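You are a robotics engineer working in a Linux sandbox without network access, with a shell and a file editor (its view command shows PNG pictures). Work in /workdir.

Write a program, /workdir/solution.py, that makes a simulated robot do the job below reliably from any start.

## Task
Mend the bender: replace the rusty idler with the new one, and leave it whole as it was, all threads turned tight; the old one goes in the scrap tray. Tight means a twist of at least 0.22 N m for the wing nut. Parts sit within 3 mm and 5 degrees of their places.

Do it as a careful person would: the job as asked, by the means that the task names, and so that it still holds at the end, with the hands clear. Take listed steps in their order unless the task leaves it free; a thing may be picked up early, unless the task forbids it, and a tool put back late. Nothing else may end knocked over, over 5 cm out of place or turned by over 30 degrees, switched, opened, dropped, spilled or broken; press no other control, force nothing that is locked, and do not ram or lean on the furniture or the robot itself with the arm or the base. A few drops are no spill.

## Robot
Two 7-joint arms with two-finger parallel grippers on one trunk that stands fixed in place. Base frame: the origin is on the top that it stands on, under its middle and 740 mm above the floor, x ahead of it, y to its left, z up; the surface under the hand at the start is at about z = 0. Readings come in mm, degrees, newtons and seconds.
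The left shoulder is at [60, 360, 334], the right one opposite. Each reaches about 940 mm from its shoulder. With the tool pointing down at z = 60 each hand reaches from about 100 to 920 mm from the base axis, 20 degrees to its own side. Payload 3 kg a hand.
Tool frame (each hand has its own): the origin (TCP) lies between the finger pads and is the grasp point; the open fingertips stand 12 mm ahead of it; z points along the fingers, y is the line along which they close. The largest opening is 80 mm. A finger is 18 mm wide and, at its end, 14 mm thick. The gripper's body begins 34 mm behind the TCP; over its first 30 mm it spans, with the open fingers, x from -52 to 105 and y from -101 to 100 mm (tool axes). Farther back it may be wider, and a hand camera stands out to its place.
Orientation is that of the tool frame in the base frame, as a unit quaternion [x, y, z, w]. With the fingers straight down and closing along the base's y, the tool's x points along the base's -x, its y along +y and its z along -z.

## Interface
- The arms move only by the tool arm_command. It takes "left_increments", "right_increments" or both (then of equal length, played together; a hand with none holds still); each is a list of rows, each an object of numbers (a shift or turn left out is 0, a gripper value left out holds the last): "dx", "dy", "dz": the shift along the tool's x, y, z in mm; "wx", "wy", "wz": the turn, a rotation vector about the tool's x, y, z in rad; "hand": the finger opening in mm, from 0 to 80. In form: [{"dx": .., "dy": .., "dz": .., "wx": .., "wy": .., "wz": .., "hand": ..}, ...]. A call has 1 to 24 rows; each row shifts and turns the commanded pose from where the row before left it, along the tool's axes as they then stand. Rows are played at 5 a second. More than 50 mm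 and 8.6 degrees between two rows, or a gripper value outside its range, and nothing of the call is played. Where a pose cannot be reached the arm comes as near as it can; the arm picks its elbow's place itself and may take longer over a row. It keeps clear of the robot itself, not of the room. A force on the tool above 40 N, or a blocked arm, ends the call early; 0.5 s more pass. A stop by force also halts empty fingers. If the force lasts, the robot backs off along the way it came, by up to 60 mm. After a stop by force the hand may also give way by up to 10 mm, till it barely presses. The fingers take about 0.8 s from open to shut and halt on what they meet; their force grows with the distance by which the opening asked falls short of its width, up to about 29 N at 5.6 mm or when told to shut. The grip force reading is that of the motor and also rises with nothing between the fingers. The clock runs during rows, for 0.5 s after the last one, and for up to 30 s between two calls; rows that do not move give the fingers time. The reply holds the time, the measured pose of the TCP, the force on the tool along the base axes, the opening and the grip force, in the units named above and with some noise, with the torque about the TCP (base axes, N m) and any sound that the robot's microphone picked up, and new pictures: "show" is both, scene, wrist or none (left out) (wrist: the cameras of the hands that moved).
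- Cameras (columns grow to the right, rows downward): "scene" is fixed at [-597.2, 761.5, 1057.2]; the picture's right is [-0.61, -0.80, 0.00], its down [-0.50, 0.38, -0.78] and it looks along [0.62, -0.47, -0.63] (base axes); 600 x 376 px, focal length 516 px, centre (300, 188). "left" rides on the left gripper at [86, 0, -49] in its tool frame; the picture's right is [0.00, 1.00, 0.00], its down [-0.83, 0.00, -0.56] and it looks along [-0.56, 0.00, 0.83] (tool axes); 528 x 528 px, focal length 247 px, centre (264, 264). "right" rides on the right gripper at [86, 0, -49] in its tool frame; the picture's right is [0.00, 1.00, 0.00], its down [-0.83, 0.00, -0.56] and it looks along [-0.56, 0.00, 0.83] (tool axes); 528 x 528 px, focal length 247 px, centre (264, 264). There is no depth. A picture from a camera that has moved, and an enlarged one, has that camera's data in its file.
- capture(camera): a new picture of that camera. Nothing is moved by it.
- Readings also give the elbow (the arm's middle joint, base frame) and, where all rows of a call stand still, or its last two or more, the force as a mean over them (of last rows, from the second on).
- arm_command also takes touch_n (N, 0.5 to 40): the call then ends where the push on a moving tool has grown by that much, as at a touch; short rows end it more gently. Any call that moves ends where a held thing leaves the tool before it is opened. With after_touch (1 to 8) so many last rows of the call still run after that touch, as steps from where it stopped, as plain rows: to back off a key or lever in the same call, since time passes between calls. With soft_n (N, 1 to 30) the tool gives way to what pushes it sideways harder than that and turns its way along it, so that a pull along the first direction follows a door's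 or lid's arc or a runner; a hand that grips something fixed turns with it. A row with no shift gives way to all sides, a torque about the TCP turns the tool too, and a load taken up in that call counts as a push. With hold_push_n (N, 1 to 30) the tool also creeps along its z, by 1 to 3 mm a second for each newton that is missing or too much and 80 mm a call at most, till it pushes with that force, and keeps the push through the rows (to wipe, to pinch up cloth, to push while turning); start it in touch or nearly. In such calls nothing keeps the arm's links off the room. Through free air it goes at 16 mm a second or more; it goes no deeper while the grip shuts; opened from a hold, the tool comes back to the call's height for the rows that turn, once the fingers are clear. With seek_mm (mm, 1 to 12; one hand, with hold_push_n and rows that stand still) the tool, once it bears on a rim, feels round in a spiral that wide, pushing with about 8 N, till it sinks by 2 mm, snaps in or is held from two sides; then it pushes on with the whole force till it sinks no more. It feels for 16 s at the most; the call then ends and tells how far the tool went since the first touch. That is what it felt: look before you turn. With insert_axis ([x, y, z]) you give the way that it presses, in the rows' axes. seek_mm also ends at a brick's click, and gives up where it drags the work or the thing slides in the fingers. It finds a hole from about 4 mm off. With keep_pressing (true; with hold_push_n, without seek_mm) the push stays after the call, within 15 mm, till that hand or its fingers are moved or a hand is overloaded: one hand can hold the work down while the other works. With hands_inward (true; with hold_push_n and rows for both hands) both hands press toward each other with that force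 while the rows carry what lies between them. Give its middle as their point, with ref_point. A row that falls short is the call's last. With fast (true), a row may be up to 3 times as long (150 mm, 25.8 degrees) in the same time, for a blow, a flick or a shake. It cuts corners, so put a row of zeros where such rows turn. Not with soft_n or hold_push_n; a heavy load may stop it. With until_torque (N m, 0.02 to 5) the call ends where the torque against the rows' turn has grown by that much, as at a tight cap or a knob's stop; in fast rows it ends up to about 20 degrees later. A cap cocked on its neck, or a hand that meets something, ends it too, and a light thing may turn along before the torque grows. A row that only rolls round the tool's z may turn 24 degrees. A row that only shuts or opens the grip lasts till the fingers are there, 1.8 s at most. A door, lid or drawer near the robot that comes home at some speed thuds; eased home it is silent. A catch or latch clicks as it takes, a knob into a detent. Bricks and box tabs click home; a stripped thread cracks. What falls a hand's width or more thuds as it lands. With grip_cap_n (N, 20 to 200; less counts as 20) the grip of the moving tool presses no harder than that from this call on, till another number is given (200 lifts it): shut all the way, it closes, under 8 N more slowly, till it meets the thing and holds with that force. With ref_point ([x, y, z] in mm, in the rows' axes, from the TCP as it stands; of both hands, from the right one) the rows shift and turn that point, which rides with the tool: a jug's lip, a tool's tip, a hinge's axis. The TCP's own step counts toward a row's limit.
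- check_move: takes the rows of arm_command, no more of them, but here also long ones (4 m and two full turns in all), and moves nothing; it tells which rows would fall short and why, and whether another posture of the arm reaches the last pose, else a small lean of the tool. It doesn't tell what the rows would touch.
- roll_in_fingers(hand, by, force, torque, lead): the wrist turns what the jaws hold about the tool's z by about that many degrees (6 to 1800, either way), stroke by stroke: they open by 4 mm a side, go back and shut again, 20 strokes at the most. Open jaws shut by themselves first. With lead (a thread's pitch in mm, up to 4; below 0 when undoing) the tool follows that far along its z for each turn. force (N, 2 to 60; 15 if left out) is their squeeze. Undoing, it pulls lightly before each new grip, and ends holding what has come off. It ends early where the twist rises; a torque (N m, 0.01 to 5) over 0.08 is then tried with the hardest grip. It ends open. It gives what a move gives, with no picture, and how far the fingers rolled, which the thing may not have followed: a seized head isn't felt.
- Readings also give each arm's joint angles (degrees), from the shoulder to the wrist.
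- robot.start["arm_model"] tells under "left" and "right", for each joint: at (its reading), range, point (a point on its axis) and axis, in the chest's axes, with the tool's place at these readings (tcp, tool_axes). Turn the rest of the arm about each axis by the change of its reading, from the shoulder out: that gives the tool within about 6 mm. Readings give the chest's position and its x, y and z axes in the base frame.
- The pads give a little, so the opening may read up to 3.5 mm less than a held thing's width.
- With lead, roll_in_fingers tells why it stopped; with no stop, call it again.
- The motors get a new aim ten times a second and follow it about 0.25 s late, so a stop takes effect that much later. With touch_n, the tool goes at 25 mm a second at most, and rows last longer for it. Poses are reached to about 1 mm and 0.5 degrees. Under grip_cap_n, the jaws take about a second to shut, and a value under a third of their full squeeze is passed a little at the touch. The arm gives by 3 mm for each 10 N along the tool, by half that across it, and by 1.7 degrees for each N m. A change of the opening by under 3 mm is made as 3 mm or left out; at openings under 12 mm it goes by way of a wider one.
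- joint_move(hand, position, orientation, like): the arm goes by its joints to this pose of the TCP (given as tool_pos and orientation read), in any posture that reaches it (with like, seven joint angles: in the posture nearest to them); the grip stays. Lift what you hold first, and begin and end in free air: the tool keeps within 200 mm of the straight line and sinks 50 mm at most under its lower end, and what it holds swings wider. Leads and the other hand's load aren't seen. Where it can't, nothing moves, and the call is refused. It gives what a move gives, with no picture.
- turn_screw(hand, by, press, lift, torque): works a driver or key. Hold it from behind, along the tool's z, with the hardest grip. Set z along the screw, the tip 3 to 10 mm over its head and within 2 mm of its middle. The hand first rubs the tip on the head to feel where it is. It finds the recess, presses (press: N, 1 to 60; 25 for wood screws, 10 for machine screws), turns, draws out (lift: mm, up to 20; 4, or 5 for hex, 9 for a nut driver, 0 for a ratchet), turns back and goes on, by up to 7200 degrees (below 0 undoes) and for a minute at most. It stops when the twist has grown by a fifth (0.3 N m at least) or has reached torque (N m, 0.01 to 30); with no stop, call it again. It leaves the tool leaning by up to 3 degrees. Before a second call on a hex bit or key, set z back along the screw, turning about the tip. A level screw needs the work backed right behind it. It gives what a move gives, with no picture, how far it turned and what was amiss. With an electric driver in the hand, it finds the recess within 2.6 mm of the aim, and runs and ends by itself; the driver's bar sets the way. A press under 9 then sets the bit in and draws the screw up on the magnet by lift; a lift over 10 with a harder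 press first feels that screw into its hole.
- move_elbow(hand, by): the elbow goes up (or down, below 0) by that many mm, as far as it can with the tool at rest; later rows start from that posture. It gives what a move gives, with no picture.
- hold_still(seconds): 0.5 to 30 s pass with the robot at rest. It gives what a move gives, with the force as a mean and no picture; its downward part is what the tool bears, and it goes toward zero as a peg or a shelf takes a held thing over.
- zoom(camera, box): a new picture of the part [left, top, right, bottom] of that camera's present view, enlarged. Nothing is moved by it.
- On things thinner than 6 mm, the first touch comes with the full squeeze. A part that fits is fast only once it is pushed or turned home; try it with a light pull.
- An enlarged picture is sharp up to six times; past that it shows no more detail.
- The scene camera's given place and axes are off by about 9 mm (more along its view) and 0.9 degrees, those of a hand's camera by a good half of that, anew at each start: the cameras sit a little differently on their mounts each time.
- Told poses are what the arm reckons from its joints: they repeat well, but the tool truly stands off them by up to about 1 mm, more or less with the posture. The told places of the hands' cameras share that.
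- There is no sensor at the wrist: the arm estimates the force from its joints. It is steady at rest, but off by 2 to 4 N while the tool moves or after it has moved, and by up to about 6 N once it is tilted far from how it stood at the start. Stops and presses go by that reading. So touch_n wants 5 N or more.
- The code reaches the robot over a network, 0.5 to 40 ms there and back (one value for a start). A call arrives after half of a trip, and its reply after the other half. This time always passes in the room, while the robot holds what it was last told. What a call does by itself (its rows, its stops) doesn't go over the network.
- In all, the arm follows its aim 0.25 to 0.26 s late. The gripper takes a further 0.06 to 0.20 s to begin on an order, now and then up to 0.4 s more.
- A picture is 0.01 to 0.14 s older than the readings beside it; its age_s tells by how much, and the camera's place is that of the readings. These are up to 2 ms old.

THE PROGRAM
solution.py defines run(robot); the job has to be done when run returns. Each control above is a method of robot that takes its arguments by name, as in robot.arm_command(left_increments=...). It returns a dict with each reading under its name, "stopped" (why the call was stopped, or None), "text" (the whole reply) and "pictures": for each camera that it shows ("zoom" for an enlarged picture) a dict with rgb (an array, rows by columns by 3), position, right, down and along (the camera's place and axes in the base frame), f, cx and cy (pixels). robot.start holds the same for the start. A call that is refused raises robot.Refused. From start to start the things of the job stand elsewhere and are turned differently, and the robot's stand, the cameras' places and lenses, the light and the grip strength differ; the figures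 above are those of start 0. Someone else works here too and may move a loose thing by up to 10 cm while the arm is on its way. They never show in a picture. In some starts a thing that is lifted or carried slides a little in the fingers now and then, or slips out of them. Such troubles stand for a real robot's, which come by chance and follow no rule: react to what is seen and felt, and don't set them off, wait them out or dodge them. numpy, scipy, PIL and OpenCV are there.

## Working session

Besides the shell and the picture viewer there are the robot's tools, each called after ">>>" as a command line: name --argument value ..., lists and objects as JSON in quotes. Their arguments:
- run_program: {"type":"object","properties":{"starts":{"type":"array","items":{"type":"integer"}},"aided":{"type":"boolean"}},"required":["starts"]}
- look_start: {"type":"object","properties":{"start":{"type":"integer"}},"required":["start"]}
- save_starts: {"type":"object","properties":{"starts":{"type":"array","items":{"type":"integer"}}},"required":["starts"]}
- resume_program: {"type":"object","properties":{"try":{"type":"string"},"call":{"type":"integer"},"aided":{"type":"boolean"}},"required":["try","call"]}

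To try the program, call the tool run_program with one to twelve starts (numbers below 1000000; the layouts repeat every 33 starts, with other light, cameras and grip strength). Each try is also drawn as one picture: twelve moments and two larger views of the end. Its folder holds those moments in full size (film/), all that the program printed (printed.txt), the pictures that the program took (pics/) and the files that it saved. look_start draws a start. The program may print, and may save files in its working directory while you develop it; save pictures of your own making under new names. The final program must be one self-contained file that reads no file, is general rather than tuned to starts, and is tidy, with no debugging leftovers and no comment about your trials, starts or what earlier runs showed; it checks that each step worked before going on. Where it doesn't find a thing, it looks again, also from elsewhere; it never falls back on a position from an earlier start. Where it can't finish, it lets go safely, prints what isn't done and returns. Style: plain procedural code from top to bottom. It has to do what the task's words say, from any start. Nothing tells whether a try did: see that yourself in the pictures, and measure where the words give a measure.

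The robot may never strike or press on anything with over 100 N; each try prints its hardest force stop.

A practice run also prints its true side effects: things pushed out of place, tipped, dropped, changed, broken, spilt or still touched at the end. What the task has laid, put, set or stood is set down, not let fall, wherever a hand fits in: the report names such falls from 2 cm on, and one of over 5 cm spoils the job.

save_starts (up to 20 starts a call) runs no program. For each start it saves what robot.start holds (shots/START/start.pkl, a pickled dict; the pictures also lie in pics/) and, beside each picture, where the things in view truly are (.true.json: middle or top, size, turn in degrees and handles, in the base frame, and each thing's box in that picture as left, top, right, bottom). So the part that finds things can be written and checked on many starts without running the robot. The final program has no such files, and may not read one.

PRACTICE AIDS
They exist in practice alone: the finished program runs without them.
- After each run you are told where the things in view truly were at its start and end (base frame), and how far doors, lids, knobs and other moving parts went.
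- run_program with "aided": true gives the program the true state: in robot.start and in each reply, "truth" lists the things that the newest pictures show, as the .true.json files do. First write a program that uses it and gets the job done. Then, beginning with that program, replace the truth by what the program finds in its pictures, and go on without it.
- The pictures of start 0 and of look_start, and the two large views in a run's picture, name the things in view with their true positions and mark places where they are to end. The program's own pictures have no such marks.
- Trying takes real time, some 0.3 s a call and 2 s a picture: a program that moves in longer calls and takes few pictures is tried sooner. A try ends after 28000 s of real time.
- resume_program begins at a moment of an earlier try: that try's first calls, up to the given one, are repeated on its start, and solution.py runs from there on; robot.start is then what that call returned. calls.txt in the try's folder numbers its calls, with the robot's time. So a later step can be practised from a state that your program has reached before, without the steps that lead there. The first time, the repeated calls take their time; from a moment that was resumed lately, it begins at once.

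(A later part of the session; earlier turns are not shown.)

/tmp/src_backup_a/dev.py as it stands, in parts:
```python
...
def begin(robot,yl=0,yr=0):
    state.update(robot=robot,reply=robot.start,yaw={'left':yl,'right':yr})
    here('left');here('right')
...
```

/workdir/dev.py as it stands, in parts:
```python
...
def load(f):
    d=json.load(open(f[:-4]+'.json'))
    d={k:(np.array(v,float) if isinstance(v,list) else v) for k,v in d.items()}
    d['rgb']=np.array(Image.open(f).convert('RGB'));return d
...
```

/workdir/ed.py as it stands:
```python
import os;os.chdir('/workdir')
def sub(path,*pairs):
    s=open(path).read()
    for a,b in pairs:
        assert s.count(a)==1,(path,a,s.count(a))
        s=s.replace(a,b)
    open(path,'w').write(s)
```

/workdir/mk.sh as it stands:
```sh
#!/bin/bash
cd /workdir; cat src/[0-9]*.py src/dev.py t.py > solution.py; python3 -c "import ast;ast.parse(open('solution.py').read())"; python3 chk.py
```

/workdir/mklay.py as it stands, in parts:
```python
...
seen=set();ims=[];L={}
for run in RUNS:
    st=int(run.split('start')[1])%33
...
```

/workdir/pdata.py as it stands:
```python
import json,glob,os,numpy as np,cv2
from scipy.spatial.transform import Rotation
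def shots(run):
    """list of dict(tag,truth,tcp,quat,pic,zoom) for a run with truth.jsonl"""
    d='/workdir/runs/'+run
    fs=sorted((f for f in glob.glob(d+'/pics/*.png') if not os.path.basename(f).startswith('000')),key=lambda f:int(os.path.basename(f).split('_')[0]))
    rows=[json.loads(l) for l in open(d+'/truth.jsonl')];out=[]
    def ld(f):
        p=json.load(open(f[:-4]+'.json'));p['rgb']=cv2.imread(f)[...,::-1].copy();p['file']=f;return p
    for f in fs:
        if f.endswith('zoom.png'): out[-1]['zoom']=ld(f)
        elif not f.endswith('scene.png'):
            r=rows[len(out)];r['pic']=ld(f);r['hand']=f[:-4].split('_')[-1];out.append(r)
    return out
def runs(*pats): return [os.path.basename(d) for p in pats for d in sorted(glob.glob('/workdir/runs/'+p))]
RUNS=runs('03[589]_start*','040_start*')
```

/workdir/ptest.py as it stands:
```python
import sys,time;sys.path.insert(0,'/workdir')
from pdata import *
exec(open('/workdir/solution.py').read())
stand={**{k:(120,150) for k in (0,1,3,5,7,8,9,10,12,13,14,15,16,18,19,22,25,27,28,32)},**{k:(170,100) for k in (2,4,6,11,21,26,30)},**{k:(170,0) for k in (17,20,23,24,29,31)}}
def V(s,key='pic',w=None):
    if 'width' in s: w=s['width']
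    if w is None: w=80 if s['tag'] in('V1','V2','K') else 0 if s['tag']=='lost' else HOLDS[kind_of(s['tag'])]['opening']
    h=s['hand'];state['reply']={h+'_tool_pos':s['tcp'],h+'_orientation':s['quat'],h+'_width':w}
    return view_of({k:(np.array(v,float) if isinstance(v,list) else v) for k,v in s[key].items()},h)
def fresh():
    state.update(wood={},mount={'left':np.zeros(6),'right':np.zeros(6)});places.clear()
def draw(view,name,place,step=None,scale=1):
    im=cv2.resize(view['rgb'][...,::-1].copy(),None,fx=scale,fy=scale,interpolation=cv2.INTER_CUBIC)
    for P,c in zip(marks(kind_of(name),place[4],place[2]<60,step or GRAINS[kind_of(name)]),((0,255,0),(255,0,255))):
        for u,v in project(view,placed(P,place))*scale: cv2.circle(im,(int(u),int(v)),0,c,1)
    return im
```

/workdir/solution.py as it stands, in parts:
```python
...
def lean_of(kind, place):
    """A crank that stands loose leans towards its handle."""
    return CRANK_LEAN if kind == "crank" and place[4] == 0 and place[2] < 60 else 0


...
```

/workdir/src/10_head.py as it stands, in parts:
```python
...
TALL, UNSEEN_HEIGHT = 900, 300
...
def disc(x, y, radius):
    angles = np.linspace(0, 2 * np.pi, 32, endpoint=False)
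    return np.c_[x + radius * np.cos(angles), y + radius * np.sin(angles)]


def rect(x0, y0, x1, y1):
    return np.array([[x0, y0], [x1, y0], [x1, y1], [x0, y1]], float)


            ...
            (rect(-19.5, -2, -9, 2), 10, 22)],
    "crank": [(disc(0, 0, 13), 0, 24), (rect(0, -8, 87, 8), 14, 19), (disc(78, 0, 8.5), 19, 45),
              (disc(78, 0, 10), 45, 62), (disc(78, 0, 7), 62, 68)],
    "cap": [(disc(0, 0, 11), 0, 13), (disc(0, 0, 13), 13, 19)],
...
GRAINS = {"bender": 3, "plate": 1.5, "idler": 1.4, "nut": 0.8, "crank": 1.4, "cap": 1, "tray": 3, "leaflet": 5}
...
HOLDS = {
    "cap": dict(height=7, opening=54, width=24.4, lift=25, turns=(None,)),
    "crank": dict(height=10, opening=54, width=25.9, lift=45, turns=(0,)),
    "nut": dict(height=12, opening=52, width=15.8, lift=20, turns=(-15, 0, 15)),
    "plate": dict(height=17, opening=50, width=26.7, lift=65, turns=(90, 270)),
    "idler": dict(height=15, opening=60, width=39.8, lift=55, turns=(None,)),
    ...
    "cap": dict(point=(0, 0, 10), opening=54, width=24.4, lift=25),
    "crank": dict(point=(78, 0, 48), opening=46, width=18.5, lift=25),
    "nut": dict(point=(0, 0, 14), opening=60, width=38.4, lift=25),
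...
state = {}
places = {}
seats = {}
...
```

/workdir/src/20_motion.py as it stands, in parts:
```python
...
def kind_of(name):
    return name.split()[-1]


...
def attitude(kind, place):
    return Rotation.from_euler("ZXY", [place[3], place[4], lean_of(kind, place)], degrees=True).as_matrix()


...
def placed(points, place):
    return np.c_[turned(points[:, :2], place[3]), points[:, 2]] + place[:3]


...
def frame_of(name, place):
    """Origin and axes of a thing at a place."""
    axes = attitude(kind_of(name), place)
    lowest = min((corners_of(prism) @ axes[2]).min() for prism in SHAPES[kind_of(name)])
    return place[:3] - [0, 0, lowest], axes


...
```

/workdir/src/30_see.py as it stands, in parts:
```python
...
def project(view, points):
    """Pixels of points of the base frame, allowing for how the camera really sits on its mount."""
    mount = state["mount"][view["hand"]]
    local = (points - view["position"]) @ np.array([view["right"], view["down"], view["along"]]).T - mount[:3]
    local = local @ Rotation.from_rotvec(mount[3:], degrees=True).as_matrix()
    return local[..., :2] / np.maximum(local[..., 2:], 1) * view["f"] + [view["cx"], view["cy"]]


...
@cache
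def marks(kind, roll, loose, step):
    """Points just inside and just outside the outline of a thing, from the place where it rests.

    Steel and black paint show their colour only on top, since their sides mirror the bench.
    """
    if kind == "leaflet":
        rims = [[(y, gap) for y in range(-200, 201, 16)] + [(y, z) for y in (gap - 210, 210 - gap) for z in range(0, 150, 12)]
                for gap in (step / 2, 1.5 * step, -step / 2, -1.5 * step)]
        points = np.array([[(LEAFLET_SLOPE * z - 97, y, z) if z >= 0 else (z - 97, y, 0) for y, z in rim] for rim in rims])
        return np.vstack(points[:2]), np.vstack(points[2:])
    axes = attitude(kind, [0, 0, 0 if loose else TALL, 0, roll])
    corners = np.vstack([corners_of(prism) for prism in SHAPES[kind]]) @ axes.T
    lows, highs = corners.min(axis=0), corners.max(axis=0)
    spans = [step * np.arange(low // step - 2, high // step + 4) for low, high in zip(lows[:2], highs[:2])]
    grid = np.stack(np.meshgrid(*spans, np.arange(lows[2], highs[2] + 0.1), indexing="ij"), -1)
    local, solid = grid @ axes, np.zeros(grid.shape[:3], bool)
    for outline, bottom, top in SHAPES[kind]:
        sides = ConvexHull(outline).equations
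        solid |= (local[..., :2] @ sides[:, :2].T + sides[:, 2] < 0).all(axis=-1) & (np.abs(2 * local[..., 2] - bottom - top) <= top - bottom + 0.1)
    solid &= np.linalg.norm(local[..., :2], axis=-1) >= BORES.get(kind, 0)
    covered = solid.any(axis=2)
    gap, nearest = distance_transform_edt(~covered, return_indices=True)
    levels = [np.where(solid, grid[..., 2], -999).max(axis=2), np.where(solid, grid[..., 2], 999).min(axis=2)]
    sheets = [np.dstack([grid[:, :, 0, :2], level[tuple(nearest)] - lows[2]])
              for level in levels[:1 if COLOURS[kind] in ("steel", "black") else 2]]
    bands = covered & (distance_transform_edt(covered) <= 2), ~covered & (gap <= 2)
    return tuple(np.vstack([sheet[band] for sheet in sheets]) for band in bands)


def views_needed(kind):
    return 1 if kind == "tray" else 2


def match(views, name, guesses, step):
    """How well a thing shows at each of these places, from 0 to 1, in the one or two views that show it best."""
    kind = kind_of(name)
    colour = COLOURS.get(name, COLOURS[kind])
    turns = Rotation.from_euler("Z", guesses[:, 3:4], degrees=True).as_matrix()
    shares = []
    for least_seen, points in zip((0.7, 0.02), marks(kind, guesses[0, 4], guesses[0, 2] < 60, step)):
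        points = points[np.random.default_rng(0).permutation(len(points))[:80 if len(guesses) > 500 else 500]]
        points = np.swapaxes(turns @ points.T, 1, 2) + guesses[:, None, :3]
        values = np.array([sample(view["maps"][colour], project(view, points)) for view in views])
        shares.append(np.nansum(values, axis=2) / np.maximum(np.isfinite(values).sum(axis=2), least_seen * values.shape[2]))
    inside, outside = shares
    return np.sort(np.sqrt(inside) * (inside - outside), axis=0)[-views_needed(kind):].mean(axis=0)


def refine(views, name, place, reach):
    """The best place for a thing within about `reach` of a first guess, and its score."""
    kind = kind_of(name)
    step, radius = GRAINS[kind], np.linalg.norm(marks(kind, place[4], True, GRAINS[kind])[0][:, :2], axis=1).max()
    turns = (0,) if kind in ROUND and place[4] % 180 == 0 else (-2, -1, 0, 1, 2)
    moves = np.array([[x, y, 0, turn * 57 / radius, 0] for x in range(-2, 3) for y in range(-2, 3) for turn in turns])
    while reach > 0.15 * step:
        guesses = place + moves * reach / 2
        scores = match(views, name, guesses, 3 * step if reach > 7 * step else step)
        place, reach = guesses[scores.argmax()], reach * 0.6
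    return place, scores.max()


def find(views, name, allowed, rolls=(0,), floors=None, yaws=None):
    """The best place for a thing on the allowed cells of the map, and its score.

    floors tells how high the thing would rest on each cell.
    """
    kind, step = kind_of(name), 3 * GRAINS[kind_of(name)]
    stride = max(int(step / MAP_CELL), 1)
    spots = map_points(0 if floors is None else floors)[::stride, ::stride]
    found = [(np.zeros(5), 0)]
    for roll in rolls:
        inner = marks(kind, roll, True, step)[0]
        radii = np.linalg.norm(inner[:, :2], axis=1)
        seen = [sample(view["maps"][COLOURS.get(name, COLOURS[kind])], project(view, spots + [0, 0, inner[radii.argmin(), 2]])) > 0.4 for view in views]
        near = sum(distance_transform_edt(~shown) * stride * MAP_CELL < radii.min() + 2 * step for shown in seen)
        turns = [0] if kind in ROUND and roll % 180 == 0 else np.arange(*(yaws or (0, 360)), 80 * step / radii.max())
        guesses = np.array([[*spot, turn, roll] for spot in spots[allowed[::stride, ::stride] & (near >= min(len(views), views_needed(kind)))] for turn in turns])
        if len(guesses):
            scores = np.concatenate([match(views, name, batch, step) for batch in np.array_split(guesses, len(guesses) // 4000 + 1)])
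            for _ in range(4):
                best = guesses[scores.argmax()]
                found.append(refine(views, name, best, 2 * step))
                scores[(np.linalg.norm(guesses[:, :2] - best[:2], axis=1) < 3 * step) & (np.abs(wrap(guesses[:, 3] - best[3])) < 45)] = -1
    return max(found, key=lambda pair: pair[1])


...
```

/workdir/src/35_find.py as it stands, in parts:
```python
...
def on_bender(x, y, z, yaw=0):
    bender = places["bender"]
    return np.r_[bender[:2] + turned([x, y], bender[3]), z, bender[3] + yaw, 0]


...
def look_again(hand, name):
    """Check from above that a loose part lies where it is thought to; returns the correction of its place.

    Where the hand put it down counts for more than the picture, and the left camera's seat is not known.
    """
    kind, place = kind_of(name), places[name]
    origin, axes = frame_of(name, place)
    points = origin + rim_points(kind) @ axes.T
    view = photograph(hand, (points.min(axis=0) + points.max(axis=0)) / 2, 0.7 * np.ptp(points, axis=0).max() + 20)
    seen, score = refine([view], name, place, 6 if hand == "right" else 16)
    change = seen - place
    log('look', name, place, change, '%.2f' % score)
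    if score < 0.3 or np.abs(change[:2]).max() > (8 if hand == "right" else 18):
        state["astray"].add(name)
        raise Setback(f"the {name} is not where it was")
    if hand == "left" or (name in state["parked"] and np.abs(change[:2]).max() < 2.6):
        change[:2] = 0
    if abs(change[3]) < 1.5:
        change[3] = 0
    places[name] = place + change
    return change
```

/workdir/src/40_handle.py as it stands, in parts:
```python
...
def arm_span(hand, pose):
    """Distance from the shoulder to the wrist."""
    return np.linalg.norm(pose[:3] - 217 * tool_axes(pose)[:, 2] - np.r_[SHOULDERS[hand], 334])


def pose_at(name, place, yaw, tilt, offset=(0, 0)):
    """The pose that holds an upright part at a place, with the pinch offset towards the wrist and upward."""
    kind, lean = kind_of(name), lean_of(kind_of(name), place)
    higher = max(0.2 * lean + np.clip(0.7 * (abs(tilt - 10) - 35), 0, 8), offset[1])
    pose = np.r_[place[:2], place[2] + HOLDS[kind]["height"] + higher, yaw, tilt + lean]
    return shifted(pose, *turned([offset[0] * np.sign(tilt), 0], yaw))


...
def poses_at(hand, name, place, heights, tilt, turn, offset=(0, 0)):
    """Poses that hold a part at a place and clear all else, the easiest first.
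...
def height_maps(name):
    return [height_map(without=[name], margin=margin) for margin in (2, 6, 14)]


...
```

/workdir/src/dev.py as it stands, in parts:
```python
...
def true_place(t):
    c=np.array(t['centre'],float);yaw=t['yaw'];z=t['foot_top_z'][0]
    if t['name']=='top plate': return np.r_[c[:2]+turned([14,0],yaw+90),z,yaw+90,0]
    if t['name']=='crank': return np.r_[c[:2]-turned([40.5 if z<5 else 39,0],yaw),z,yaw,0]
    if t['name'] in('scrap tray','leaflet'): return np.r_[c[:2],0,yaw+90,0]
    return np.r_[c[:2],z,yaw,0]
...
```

View /tmp/m.png

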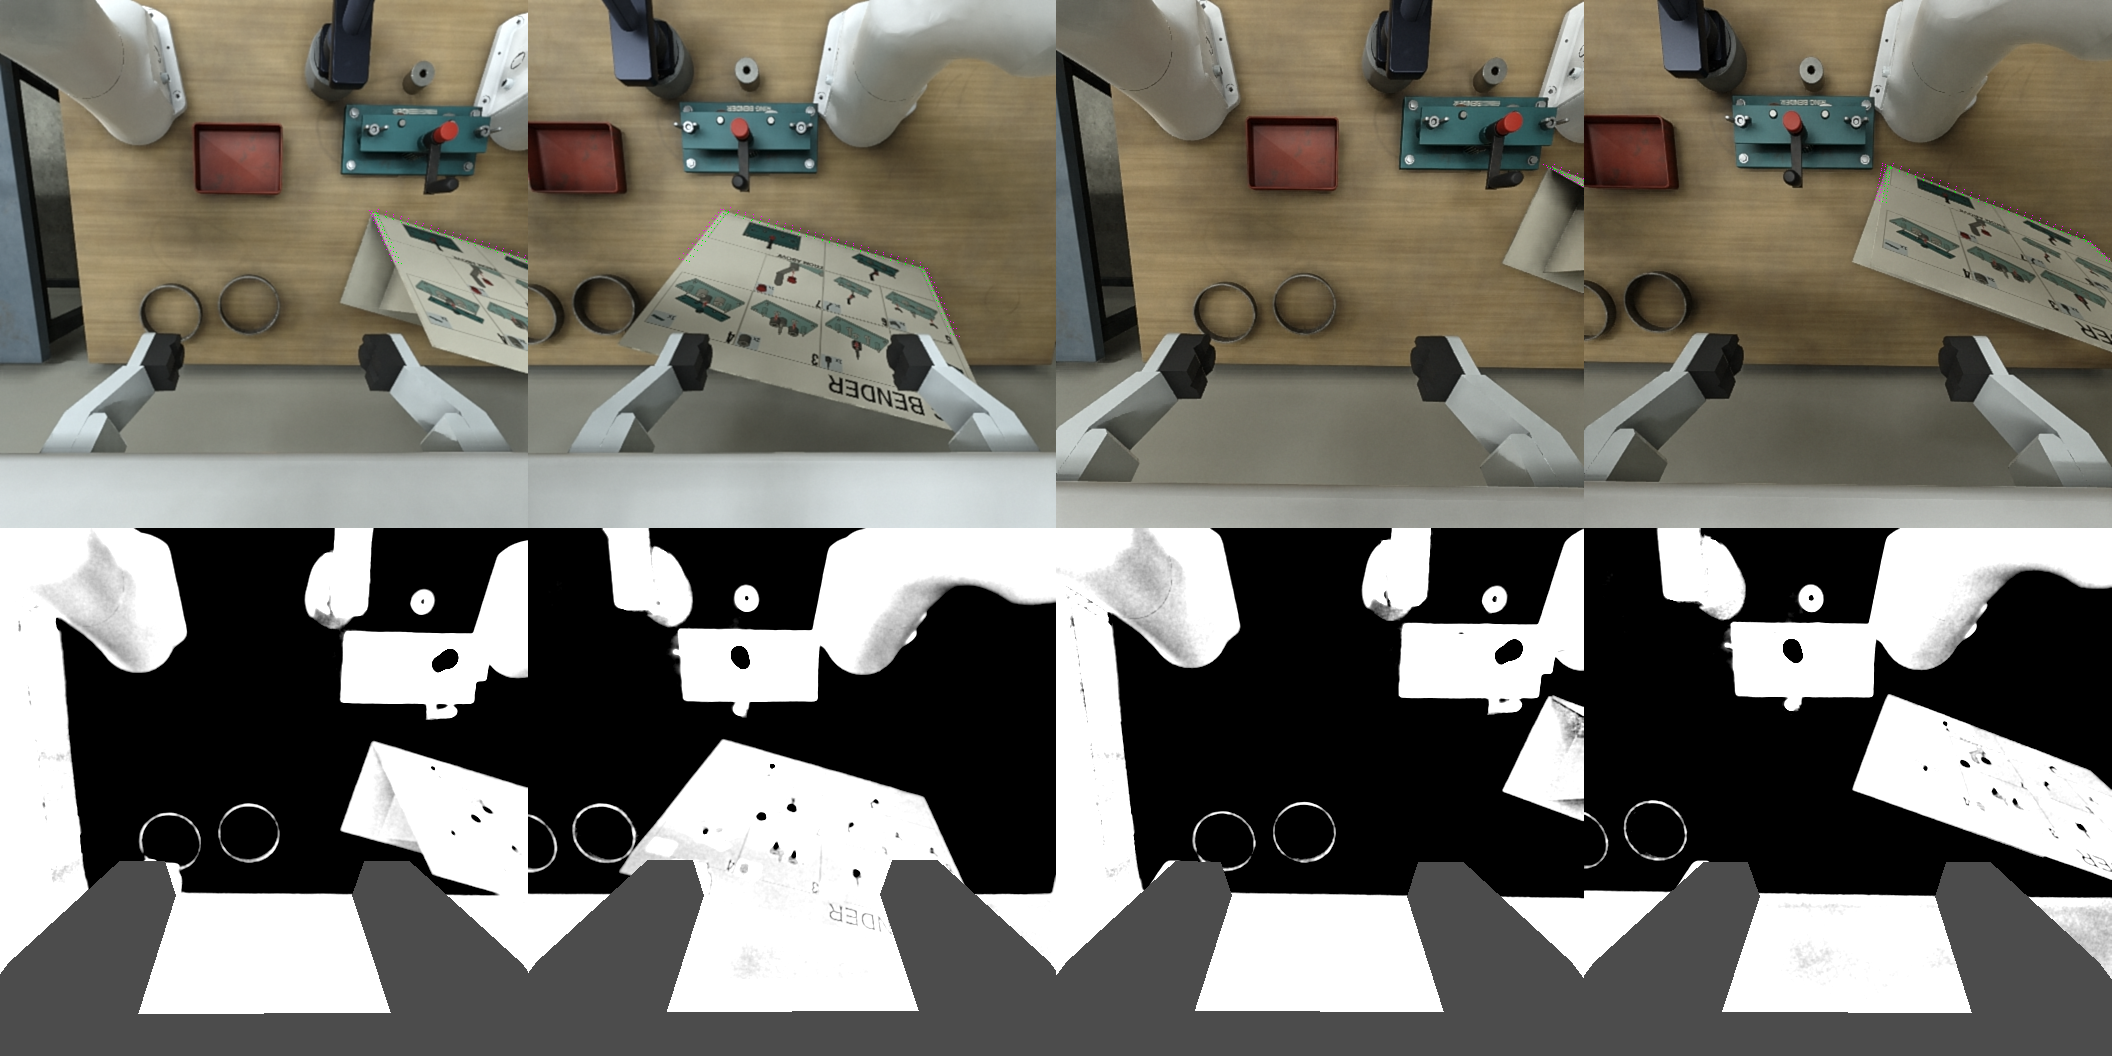

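```bash
cd /workdir && python3 - <<'E'
from ed import sub
sub('src/30_see.py',('    return 1 if kind == "tray" else 2\n','    return 1 if kind in ("tray", "leaflet") else 2\n'),
('''    while reach > 0.15 * step:
        guesses = place + moves * reach / 2
        scores = match(views, name, guesses, 3 * step if reach > 7 * step else step)
        place, reach = guesses[scores.argmax()], reach * 0.6
''','''    for grain, span, finest in ((3 * step, reach, step), (step, min(reach, 5 * step), 0.15 * step)):
        while span > finest:
            guesses = place + moves * span / 2
            scores = match(views, name, guesses, grain)
            place, span = guesses[scores.argmax()], span * 0.6
'''),('refine(views, name, best, 2 * step)','refine(views, name, best, 1.7 * step)'))
sub('src/10_head.py',('(disc(78, 0, 10), 45, 62), (disc(78, 0, 7), 62, 68)]','(disc(78, 0, 10), 45, 58), (disc(78, 0, 6), 58, 68)]'))
E
./mk.sh; python3 mklay.py | cut -c1-36 | paste - - - ; python3 /tmp/t6.py cap crank plate nut 2>&1 | cut -c1-62 | paste - - | head -40
```

```text
0 [-0.2  1.3] 0.94 [ 1.6 -0.1] [ 285	1 [1.3 1.3] 0.85 [-1.1  1.5] [360 -7	15 [0.7 1.8] 0.92 [0.2 0.8] [360 -75
16 [2.2 1. ] 0.83 [2.1 0.5] [360 -75	17 [3.2 2.9] 0.82 [2.1 0.3] [ 405 -2	2 [2.5 1.6] 0.88 [-0.3  1.8] [255 -6
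23 [2.5 2.2] 0.83 [1.1 2.5] [405 -45	30 [2.5 0.9] 0.87 [0.5 1. ] [ 360 -1	11 [2.9 1.2] 0.88 [1.  0.6] [ 360 -1
12 [1.7 1.2] 0.72 [ 0.3 -3.5] [360 -	13 [0.5 1. ] 0.87 [ 1.  -0.6] [255  	14 [0.7 1.3] 0.90 [0.8 0.4] [360 -75
22 [-0.1  0.4] 0.75 [-0.4 -2.5] [360	25 [1.6 0.3] 0.84 [1.7 0.2] [360 -75	29 [2.6 1.7] 0.81 [1.8 0.6] [ 420 -2
3 [1.2 0.5] 0.88 [ 1.8 -0.1] [360 -7	8 [0.6 0.8] 0.83 [ 1.5 -2.6] [210 -1	28 [1.1 2.2] 0.89 [1.6 1.4] [360 -75
4 [1.9 0.2] 0.80 [1.3 1.1] [ 330 -15	5 [1.9 0.9] 0.80 [0.2 0.5] [360 -75]	6 [1.8 0.7] 0.80 [ 2.8 -3.3] [255 -6
7 [1.2 1.8] 0.87 [1.2 0.6] [ 285 -10	9 [0.7 0.8] 0.90 [0.7 1.3] [225  45]	10 [ 0.3 -0.1] 0.69 [0.2 0.9] [270 -
18 [1.  0.5] 0.81 [-0.3  1. ] [360 -	20 [3.8 1.6] 0.77 [ 0.2 -0.9] [ 405 	24 [2.2 1.8] 0.84 [0.6 2. ] [405 -75
26 [0.7 0.6] 0.84 [0.9 0.4] [ 360 -1	31 [3.7 1.6] 0.88 [ 1.5 -0.3] [ 285 	
035_start0 plate right tilt 0 [ 0.4 -1.2 -0.3] 0.68 true 0.47 	035_start1 plate right tilt 0 [-1.3 -0.4  0.4] 0.74 true 0.62 
035_start1 far nut right tilt 0 [-2.2 -0.1  0.1] 0.78 true 0.0	035_start1 far nut right tilt 0 [-2.   0.   0.2] 0.77 true 0.0
035_start1 near nut right tilt 0 [-1.1  0.4  0.5] 0.65 true 0.	035_start1 crank right tilt 9 [-3.6  2.3  0.2] 0.59 true 0.40 
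035_start1 cap right tilt 0 [-0.6 -0.2  4. ] 0.49 true 0.41 (5	035_start17 plate right tilt 0 [ 0.9 -0.4  0.5] 0.75 true 0.64
035_start17 far nut right tilt 0 [ 1.6 -0.6  0.3] 0.65 true 0.	035_start17 near nut right tilt 0 [ 1.   0.1 -0.1] 0.75 true 0
035_start17 crank right tilt 9 [-2.4  0.3  0.2] 0.59 true 0.49	035_start17 cap right tilt 0 [ 0.6 -0.3  4. ] 0.49 true 0.39 (
035_start23 plate right tilt 0 [ 0.  -1.1  0.4] 0.76 true 0.68	035_start23 far nut right tilt 0 [-0.3 -1.3  0.1] 0.67 true 0.
035_start23 near nut right tilt 0 [ 1.  -1.1  0.3] 0.75 true 0	035_start23 crank right tilt 9 [-3.4 -0.5  0.3] 0.62 true 0.52
035_start23 cap right tilt 0 [ 0.2 -1.9  4. ] 0.49 true 0.27 (	038_start25 crank right tilt 88 [-16.8  16.   -0.3] 0.07 true 
```

```bash
cd /workdir && cat > /tmp/t13.py <<'E'
exec(open('/workdir/ptest.py').read())
import pickle
M=pickle.load(open('/tmp/mounts.pkl','rb'));ims=[]
for run,off in(('035_start23',(0.2,-1)),('035_start17',(0.8,0))):
    S=shots(run);fresh();state['mount']['right']=M[run];V(S[0])
    s=[s for s in S if s['tag']=='crank'][0];t=[t for t in s['truth'] if t['name']=='crank'][0];print(t)
    tp=true_place(t);tp[2]=0;tp[:2]+=off;v=V(s,'zoom');v['rgb']=np.clip(v['rgb']*2.,0,255).astype(np.uint8)
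    ims.append(draw(v,'crank',tp,scale=3)[240:1400,560:1040])
    K=V(S[3]);places['bender']=np.array([170,0,0,0,0.]);K['rgb']=np.clip(K['rgb']*2.,0,255).astype(np.uint8)
    im=draw(K,'crank',on_bender(16,0,67),scale=5);u=(project(K,on_bender(60,0,100)[:3])*5).astype(int)
    ims.append(np.ascontiguousarray(np.rot90(im[u[1]-240:u[1]+240,max(u[0]-580,0):max(u[0]-580,0)+1160])))
cv2.imwrite('/tmp/m.png',np.hstack(ims))
E
python3 /tmp/t13.py
```

```text
{'name': 'crank', 'centre': [461.0, -60.0, 30.0], 'size': [102.0, 26.0, 68.0], 'yaw': -1.0, 'tilt': 9, 'foot_top_z': [-12.0, 71.0]}
{'name': 'crank', 'centre': [492.0, -150.0, 30.0], 'size': [102.0, 26.0, 68.0], 'yaw': 0.0, 'tilt': 9, 'foot_top_z': [-12.0, 71.0]}
```

View /tmp/m.png

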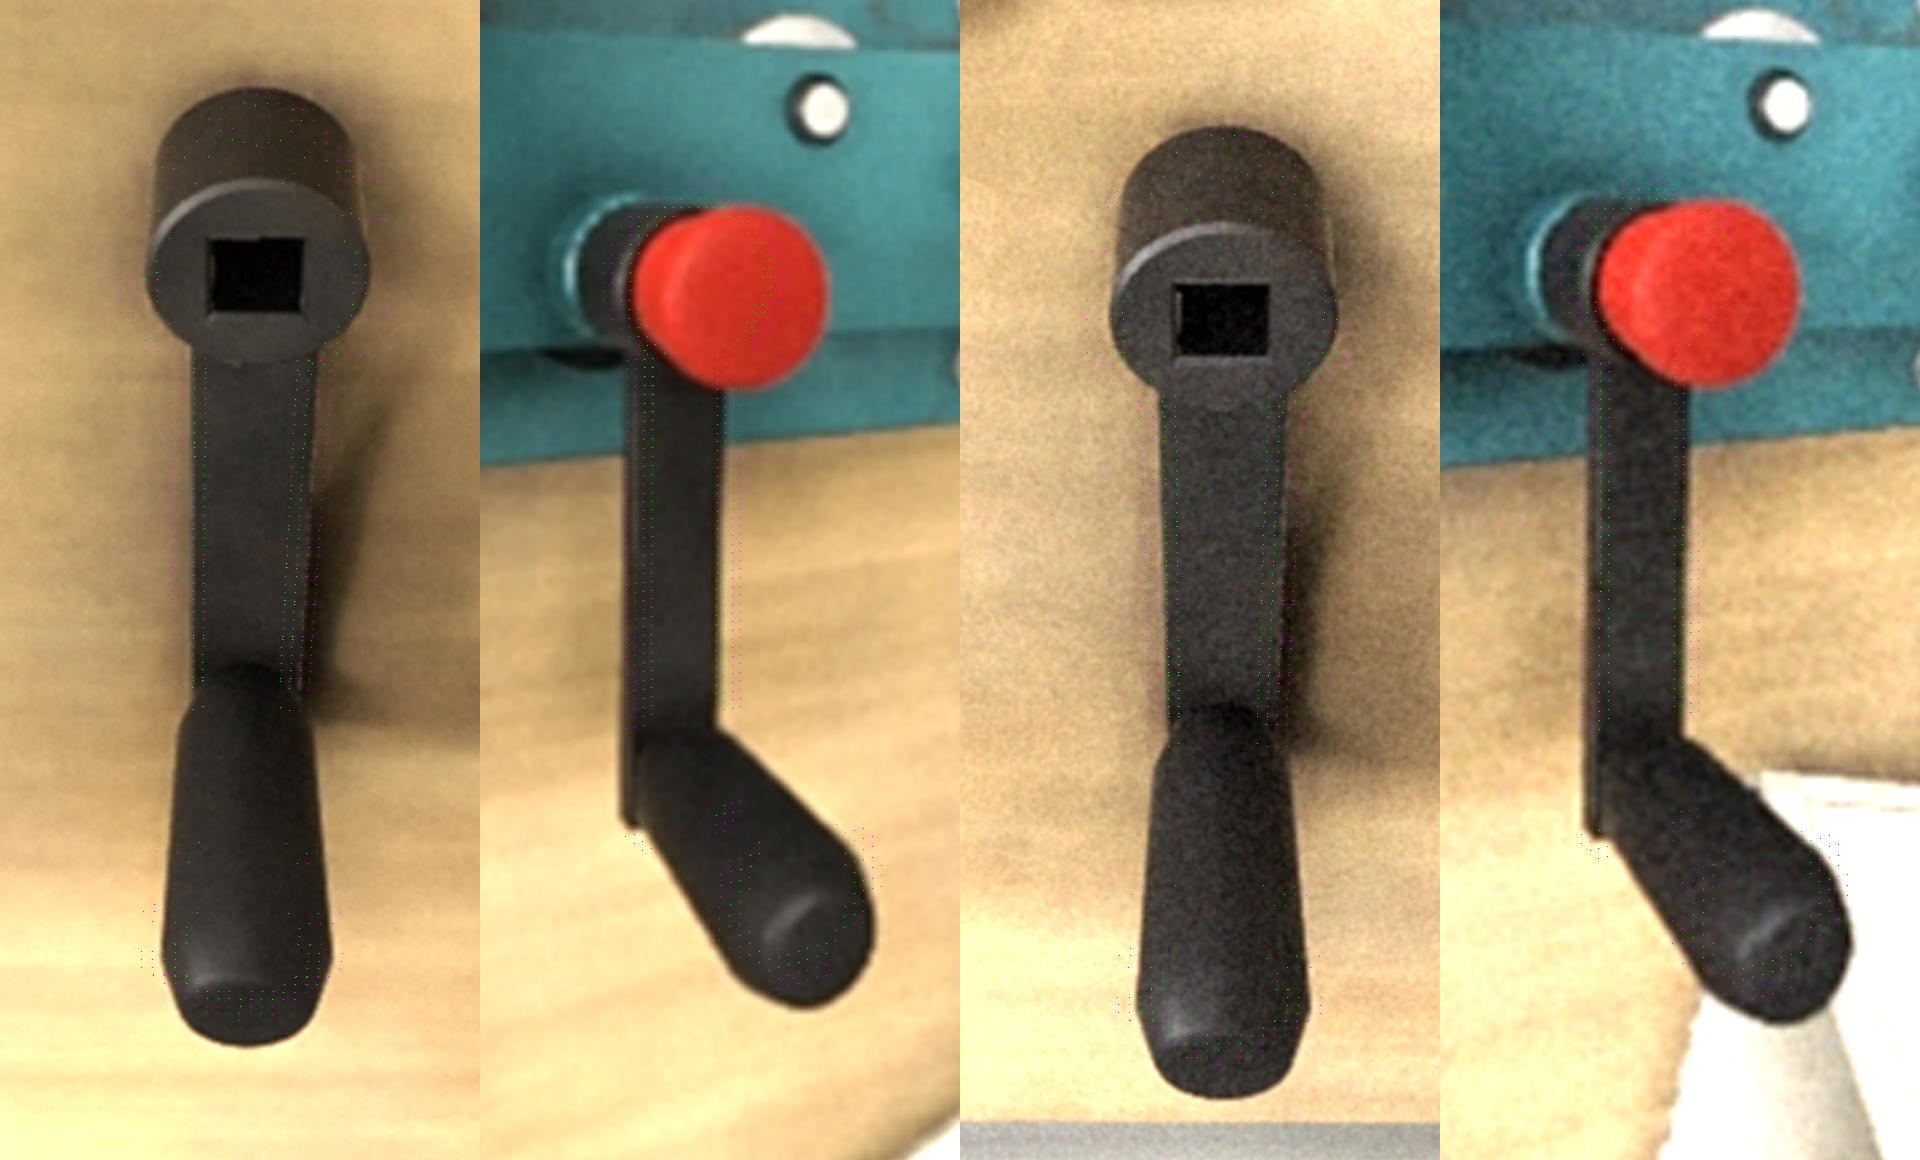

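```bash
cd /workdir && python3 - <<'E'
from ed import sub
sub('src/10_head.py',('''(disc(78, 0, 8.5), 19, 45),
              (disc(78, 0, 10), 45, 58), (disc(78, 0, 6), 58, 68)],''','''(disc(78, 0, 9), 19, 66)],'''),('(rect(0, -8, 87, 8), 14, 19)','(rect(0, -8, 84, 8), 14, 19)'))
sub('src/30_see.py',('''def marks(kind, roll, loose, step):
    """Points just inside and just outside the outline of a thing, from the place where it rests.
''','''def marks(kind, roll, step):
    """Points just inside and just outside a thing's outline from above, in its own axes.
'''),
("axes = attitude(kind, [0, 0, 0 if loose else TALL, 0, roll])",'axes = Rotation.from_euler("X", roll, degrees=True).as_matrix()'),
("level[tuple(nearest)] - lows[2]])","level[tuple(nearest)]]) @ axes"),
('''    shares = []
    for least_seen, points in zip((0.7, 0.02), marks(kind, guesses[0, 4], guesses[0, 2] < 60, step)):
        points = points[np.random.default_rng(0).permutation(len(points))[:80 if len(guesses) > 500 else 500]]
        points = np.swapaxes(turns @ points.T, 1, 2) + guesses[:, None, :3]
''','''    origin, axes = frame_of(name, guesses[0] * [0, 0, 1, 0, 1])
    shares = []
    for least_seen, points in zip((0.7, 0.02), marks(kind, guesses[0, 4], step)):
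        points = np.random.default_rng(0).permutation(points)[:80 if len(guesses) > 500 else 500] @ axes.T
        points = np.swapaxes(turns @ points.T, 1, 2) + guesses[:, None, :3] + [0, 0, origin[2] - guesses[0, 2]]
'''),
("marks(kind, place[4], True, GRAINS[kind])[0][:, :2]","marks(kind, place[4], GRAINS[kind])[0][:, :2]"),
("        inner = marks(kind, roll, True, step)[0]\n","        origin, axes = frame_of(name, np.array([0, 0, 0, 0, roll]))\n        inner = origin + marks(kind, roll, step)[0] @ axes.T\n"))
sub('ptest.py',("marks(kind_of(name),place[4],place[2]<60,step","marks(kind_of(name),place[4],step"),("project(view,placed(P,place))","project(view,frame_of(name,place)[0]+P@frame_of(name,place)[1].T)"))
E
./mk.sh; python3 /tmp/t6.py cap crank plate nut 2>&1 | cut -c1-62 | paste - - | head -40;  sed -i 's/ob=lambda.*/ob=on_bender/; s/^for run in RUNS:/for run in RUNS[::4]:/' /tmp/t7.py; python3 /tmp/t7.py
```

```text
035_start0 plate right tilt 0 [ 0.4 -1.2 -0.3] 0.68 true 0.47 	035_start1 plate right tilt 0 [-1.3 -0.4  0.4] 0.74 true 0.62 
035_start1 far nut right tilt 0 [-2.2 -0.1  0.1] 0.78 true 0.0	035_start1 far nut right tilt 0 [-2.   0.   0.2] 0.77 true 0.0
035_start1 near nut right tilt 0 [-1.1  0.4  0.5] 0.65 true 0.	035_start1 crank right tilt 9 [-3.8  2.6  0.1] 0.71 true 0.38 
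035_start1 cap right tilt 0 [-0.6 -0.2  4. ] 0.49 true 0.41 (5	035_start17 plate right tilt 0 [ 0.9 -0.4  0.5] 0.75 true 0.64
035_start17 far nut right tilt 0 [ 1.6 -0.6  0.3] 0.65 true 0.	035_start17 near nut right tilt 0 [ 1.   0.1 -0.1] 0.75 true 0
035_start17 crank right tilt 9 [-1.7  0.1  0.5] 0.71 true 0.54	035_start17 cap right tilt 0 [ 0.6 -0.3  4. ] 0.49 true 0.39 (
035_start23 plate right tilt 0 [ 0.  -1.1  0.4] 0.76 true 0.68	035_start23 far nut right tilt 0 [-0.3 -1.3  0.1] 0.67 true 0.
035_start23 near nut right tilt 0 [ 1.  -1.1  0.3] 0.75 true 0	035_start23 crank right tilt 9 [-3.9 -0.6  0.3] 0.72 true 0.49
035_start23 cap right tilt 0 [ 0.2 -1.9  4. ] 0.49 true 0.27 (	038_start25 crank right tilt 88 [  2.8 -28.6   4.2] 0.03 true 
035_start0 [0.82 0.77 0.03 0.03] [0.   0.   0.98 0.95] [0.36 0.  ] [-1.14  0.25 89.86  0.49 89.86  0.28]
035_start17 [0.63 0.36 0.04 0.01] [0.   0.   1.   0.99] [0.5 0. ] [-0.01  0.22 89.99  0.46 90.99  0.33]
038_start11 [0.68 0.6  0.07 0.  ] [0.   0.   0.99 0.99] [0.46 0.  ] [-3.02  0.21 88.98  0.43 89.98  0.34]
038_start16 [0.59 0.49 0.1  0.01] [0. 0. 1. 1.] [0.46 0.  ] [-2.12  0.22 88.88  0.4  91.88  0.3 ]
038_start29 [0.65 0.43 0.04 0.01] [0.   0.   1.   0.98] [0.52 0.  ] [-0.15  0.27 89.85  0.43 90.85  0.36]
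039_start28 [0.75 0.8  0.02 0.  ] [0.   0.   1.   0.98] [0.47 0.  ] [-1.01  0.22 89.99  0.43 89.99  0.4 ]
040_start40 [0.97 0.75 0.   0.01] [0.   0.   1.   0.99] [0.35 0.  ] [-2.05  0.25 88.95  0.45 90.95  0.29]
040_start51 [0.91 0.44 0.   0.03] [0. 0. 1. 1.] [0.45 0.  ] [-0.87  0.27 89.13  0.34 92.13  0.26]
040_start64 [0.87 0.66 0.   0.01] [0.   0.   1.   0.99] [0.41 0.  ] [-0.99  0.27 90.01  0.44 90.01  0.43]
```

```bash
cd /workdir && python3 - <<'E'
from ed import sub
sub('src/10_head.py',('(rect(0, -8, 84, 8), 14, 19), (disc(78, 0, 9), 19, 66)','(rect(0, -8, 85, 8), 11, 17), (disc(79, 0, 9), 17, 66)'),('point=(78, 0, 48)','point=(79, 0, 48)'))
sub('src/dev.py',('40.5 if z<5 else 39','42.9 if z<5 else 38.5'))
sub('src/40_handle.py',('''    kind, lean = kind_of(name), lean_of(kind_of(name), place)
    higher = max(0.2 * lean + np.clip(0.7 * (abs(tilt - 10) - 35), 0, 8), offset[1])
    pose = np.r_[place[:2], place[2] + HOLDS[kind]["height"] + higher, yaw, tilt + lean]
''','''    kind, (origin, axes) = kind_of(name), frame_of(name, place)
    height = HOLDS[kind]["height"] + max(np.clip(0.7 * (abs(tilt - 10) - 35), 0, 8), offset[1])
    pose = np.r_[origin + height * axes[:, 2], yaw, tilt + lean_of(kind, place)]
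'''))
sub('src/35_find.py',('''    if hand == "left" or (name in state["parked"] and np.abs(change[:2]).max() < 2.6):
        change[:2] = 0
    if abs(change[3]) < 1.5:
        change[3] = 0
''','''    if hand == "left" or (name in state["parked"] and np.abs(change[:2]).max() < 2.6):
        change[:2] = 0
        change[3] *= abs(change[3]) > 4
'''))
E
./mk.sh; python3 /tmp/t6.py crank 2>&1 | cut -c1-62; python3 /tmp/t7.py | cut -c70-; python3 mklay.py >/dev/null
cat > layouts.py <<'E'
import pickle,numpy as np
exec(open('/workdir/solution.py').read())
def log(*a): pass
LAY=pickle.load(open('/workdir/layouts.pkl','rb'))
def layout(s,apart=True):
    class R: start=pickle.load(open(f'/workdir/shots/{s}/start.pkl','rb'))
    begin(R);L=LAY[s];places.update({k:v.copy() for k,v in L['places'].items()});seats.update(L['seats']);state['bench end']=L['end'];state['room']=L['room'].astype(np.float32)
    if apart:
        for k in('cap','crank','plate','near nut','far nut','rusty idler'): del places[k]
E
cat > /tmp/t14.py <<'E'
exec(open('/workdir/layouts.py').read())
for s in (9,15,3,8,12,30):
    layout(s);H=height_maps('new idler');print('== layout',s,places['new idler'][:2],places['leaflet'][[0,1,3]])
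    for hand in('right','left'):
      for off in((0,0),(7,0),(0,9),(7,9)):
        out=[]
        for tilt in range(-35,61,5):
            P=poses_at(hand,'new idler',places['new idler'],H,tilt,None,off)
            if P: out.append('%d:%d..%d(%d,sp%d)'%(tilt,min(p[3] for p in P),max(p[3] for p in P),len(P),min(arm_span(hand,p) for p in P)))
        if out: print(hand,off,*out[:7])
E
python3 /tmp/t14.py
```

```text
035_start1 crank right tilt 9 [-2.1  1.  -0.1] 0.67 true 0.45 
035_start17 crank right tilt 9 [-0.2  0.4  0.2] 0.68 true 0.59
035_start23 crank right tilt 9 [-1.6 -0.7  0.4] 0.68 true 0.59
038_start25 crank right tilt 88 [-16.9  14.2  -0.3] 0.09 true 
1.14  0.24 89.86  0.49 89.86  0.28]
.01  0.25 89.99  0.46 90.99  0.33]
-2.02  0.21 88.98  0.43 89.98  0.34]
.22 88.88  0.4  91.88  0.3 ]
-1.15  0.26 89.85  0.43 90.85  0.36]
-1.01  0.21 89.99  0.43 89.99  0.4 ]
-2.05  0.25 88.95  0.45 90.95  0.29]
.26 89.13  0.34 92.13  0.26]
 0.01  0.3  90.01  0.44 90.01  0.43]
== layout 9 [188. 414.] [403.7 226.3  12.8]
== layout 15 [166. 401.] [408.2 394.8   9.6]
== layout 3 [206. 415.] [423.8 373.9   1.7]
right (0, 0) -35:148..154(2,sp764) -30:154..160(2,sp778) -25:154..166(3,sp779) -20:160..166(2,sp788) -15:160..172(3,sp789) -10:166..172(2,sp794) -5:172..184(3,sp796)
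right (7, 0) -35:148..148(1,sp763) -30:148..154(2,sp765) -25:148..160(3,sp768) -20:154..166(3,sp780) -15:154..172(4,sp782) -10:160..172(3,sp789) -5:166..178(3,sp794)
right (0, 9) -35:148..154(2,sp764) -30:154..160(2,sp777) -25:154..166(3,sp778) -20:160..166(2,sp787) -15:160..172(3,sp788) -10:160..178(4,sp789) -5:166..190(5,sp793)
right (7, 9) -35:148..148(1,sp763) -30:148..154(2,sp764) -25:148..166(4,sp767) -20:154..166(3,sp778) -15:154..172(4,sp781) -10:160..172(3,sp788) -5:160..184(5,sp790)
left (0, 0) -35:-150..-126(5,sp300) 35:-12..53(2,sp303) 40:-30..71(13,sp307) 45:-36..77(9,sp318) 50:59..77(4,sp333) 55:59..77(4,sp348) 60:71..77(2,sp364)
left (7, 0) -35:-144..-120(5,sp302) 35:-24..65(16,sp300) 40:-36..77(12,sp306) 45:-36..77(7,sp323) 50:59..77(4,sp338) 55:65..83(4,sp346) 60:71..83(3,sp361)
left (0, 9) -35:-150..-132(4,sp303) 40:-30..71(18,sp303) 45:-36..77(10,sp313) 50:47..77(6,sp330) 55:59..77(4,sp347) 60:71..77(2,sp363)
left (7, 9) -35:-144..-120(5,sp301) 35:-18..59(14,sp301) 40:-36..77(16,sp302) 45:-36..77(7,sp319) 50:53..77(5,sp335) 55:65..83(4,sp345) 60:71..83(3,sp361)
== layout 8 [ 17. 150.] [401.5 266.4 -15.7]
right (0, 0) -15:25..49(2,sp486) -10:25..223(8,sp497) -5:19..223(15,sp507) 0:19..223(13,sp521) 5:13..229(16,sp509) 10:31..229(8,sp497) 15:157..229(3,sp486)
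right (7, 0) -35:-10..-10(1,sp576) -30:-10..-10(1,sp567) -10:31..217(6,sp489) -5:25..217(9,sp504) 0:19..223(13,sp521) 5:19..229(12,sp504) 10:37..235(7,sp489)
right (0, 9) -15:25..289(8,sp470) -10:25..289(19,sp485) -5:19..289(33,sp501) 0:19..289(38,sp520) 5:13..289(40,sp501) 10:25..289(33,sp483) 15:37..229(17,sp484)
right (7, 9) -35:-10..-10(1,sp575) -30:-10..-10(1,sp566) -15:223..289(3,sp562) -10:31..289(15,sp478) -5:25..289(24,sp495) 0:19..289(38,sp520) 5:19..289(37,sp494)
left (0, 0) 45:-194..-188(2,sp305) 50:-200..-188(3,sp305) 55:-206..-188(4,sp304) 60:-206..-188(4,sp318)
left (7, 0) 40:-188..-188(1,sp306) 45:-194..-188(2,sp309) 50:-200..-188(3,sp308) 55:-206..-188(4,sp307) 60:-206..-182(5,sp321)
left (0, 9) 45:-194..-188(2,sp300) 50:-200..-188(3,sp302) 55:-206..-188(4,sp303) 60:-206..-188(4,sp317)
left (7, 9) 40:-188..-188(1,sp302) 45:-194..-188(2,sp304) 50:-200..-188(3,sp305) 55:-206..-188(4,sp306) 60:-206..-182(5,sp320)
== layout 12 [ 29. 167.] [332.3 465.5 -19.2]
right (0, 0) -35:6..12(2,sp540) -30:12..24(3,sp515) -25:12..30(4,sp508) -20:18..36(4,sp504) -15:18..36(4,sp511) -10:18..24(2,sp526) 10:198..204(2,sp526)
right (7, 0) -35:6..12(2,sp540) -30:6..12(2,sp537) -25:12..24(3,sp515) -20:12..30(4,sp509) -15:12..42(6,sp502) -10:18..30(3,sp519) -5:18..30(3,sp526)
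right (0, 9) -35:6..12(2,sp539) -30:12..24(3,sp514) -25:12..30(4,sp505) -20:18..120(6,sp475) -15:18..144(14,sp486) -10:18..138(15,sp500) -5:24..228(15,sp518)
right (7, 9) -35:6..12(2,sp540) -30:6..18(3,sp524) -25:12..24(3,sp513) -20:12..30(4,sp507) -15:12..150(15,sp483) -10:18..144(14,sp495) -5:18..138(15,sp511)
left (0, 0) 35:-168..-168(1,sp301) 40:-174..-168(2,sp308) 45:-174..-168(2,sp323) 50:-174..-168(2,sp337) 55:-180..-168(3,sp340) 60:-180..-168(3,sp355)
left (7, 0) 35:-168..-168(1,sp306) 40:-174..-168(2,sp312) 45:-180..-168(3,sp318) 50:-180..-168(3,sp331) 55:-180..-168(3,sp344) 60:-180..-168(3,sp359)
left (0, 9) 40:-174..-168(2,sp304) 45:-174..-168(2,sp319) 50:-174..-168(2,sp334) 55:-180..-168(3,sp339) 60:-180..-168(3,sp354)
left (7, 9) 35:-168..-168(1,sp302) 40:-174..-168(2,sp308) 45:-180..-168(3,sp313) 50:-180..-168(3,sp328) 55:-180..-168(3,sp343) 60:-180..-168(3,sp358)
== layout 30 [ 71. 230.] [448.5 389.   16.7]
right (0, 0) -30:103..115(3,sp502) -25:97..97(1,sp514)
right (7, 0) -30:55..115(3,sp500) -25:55..115(3,sp513)
right (0, 9) -30:97..115(4,sp498) -25:97..97(1,sp512)
right (7, 9) -30:55..115(4,sp494) -25:55..115(7,sp508) -20:97..103(2,sp520)
left (7, 9) 45:-52..-46(2,sp315)
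```

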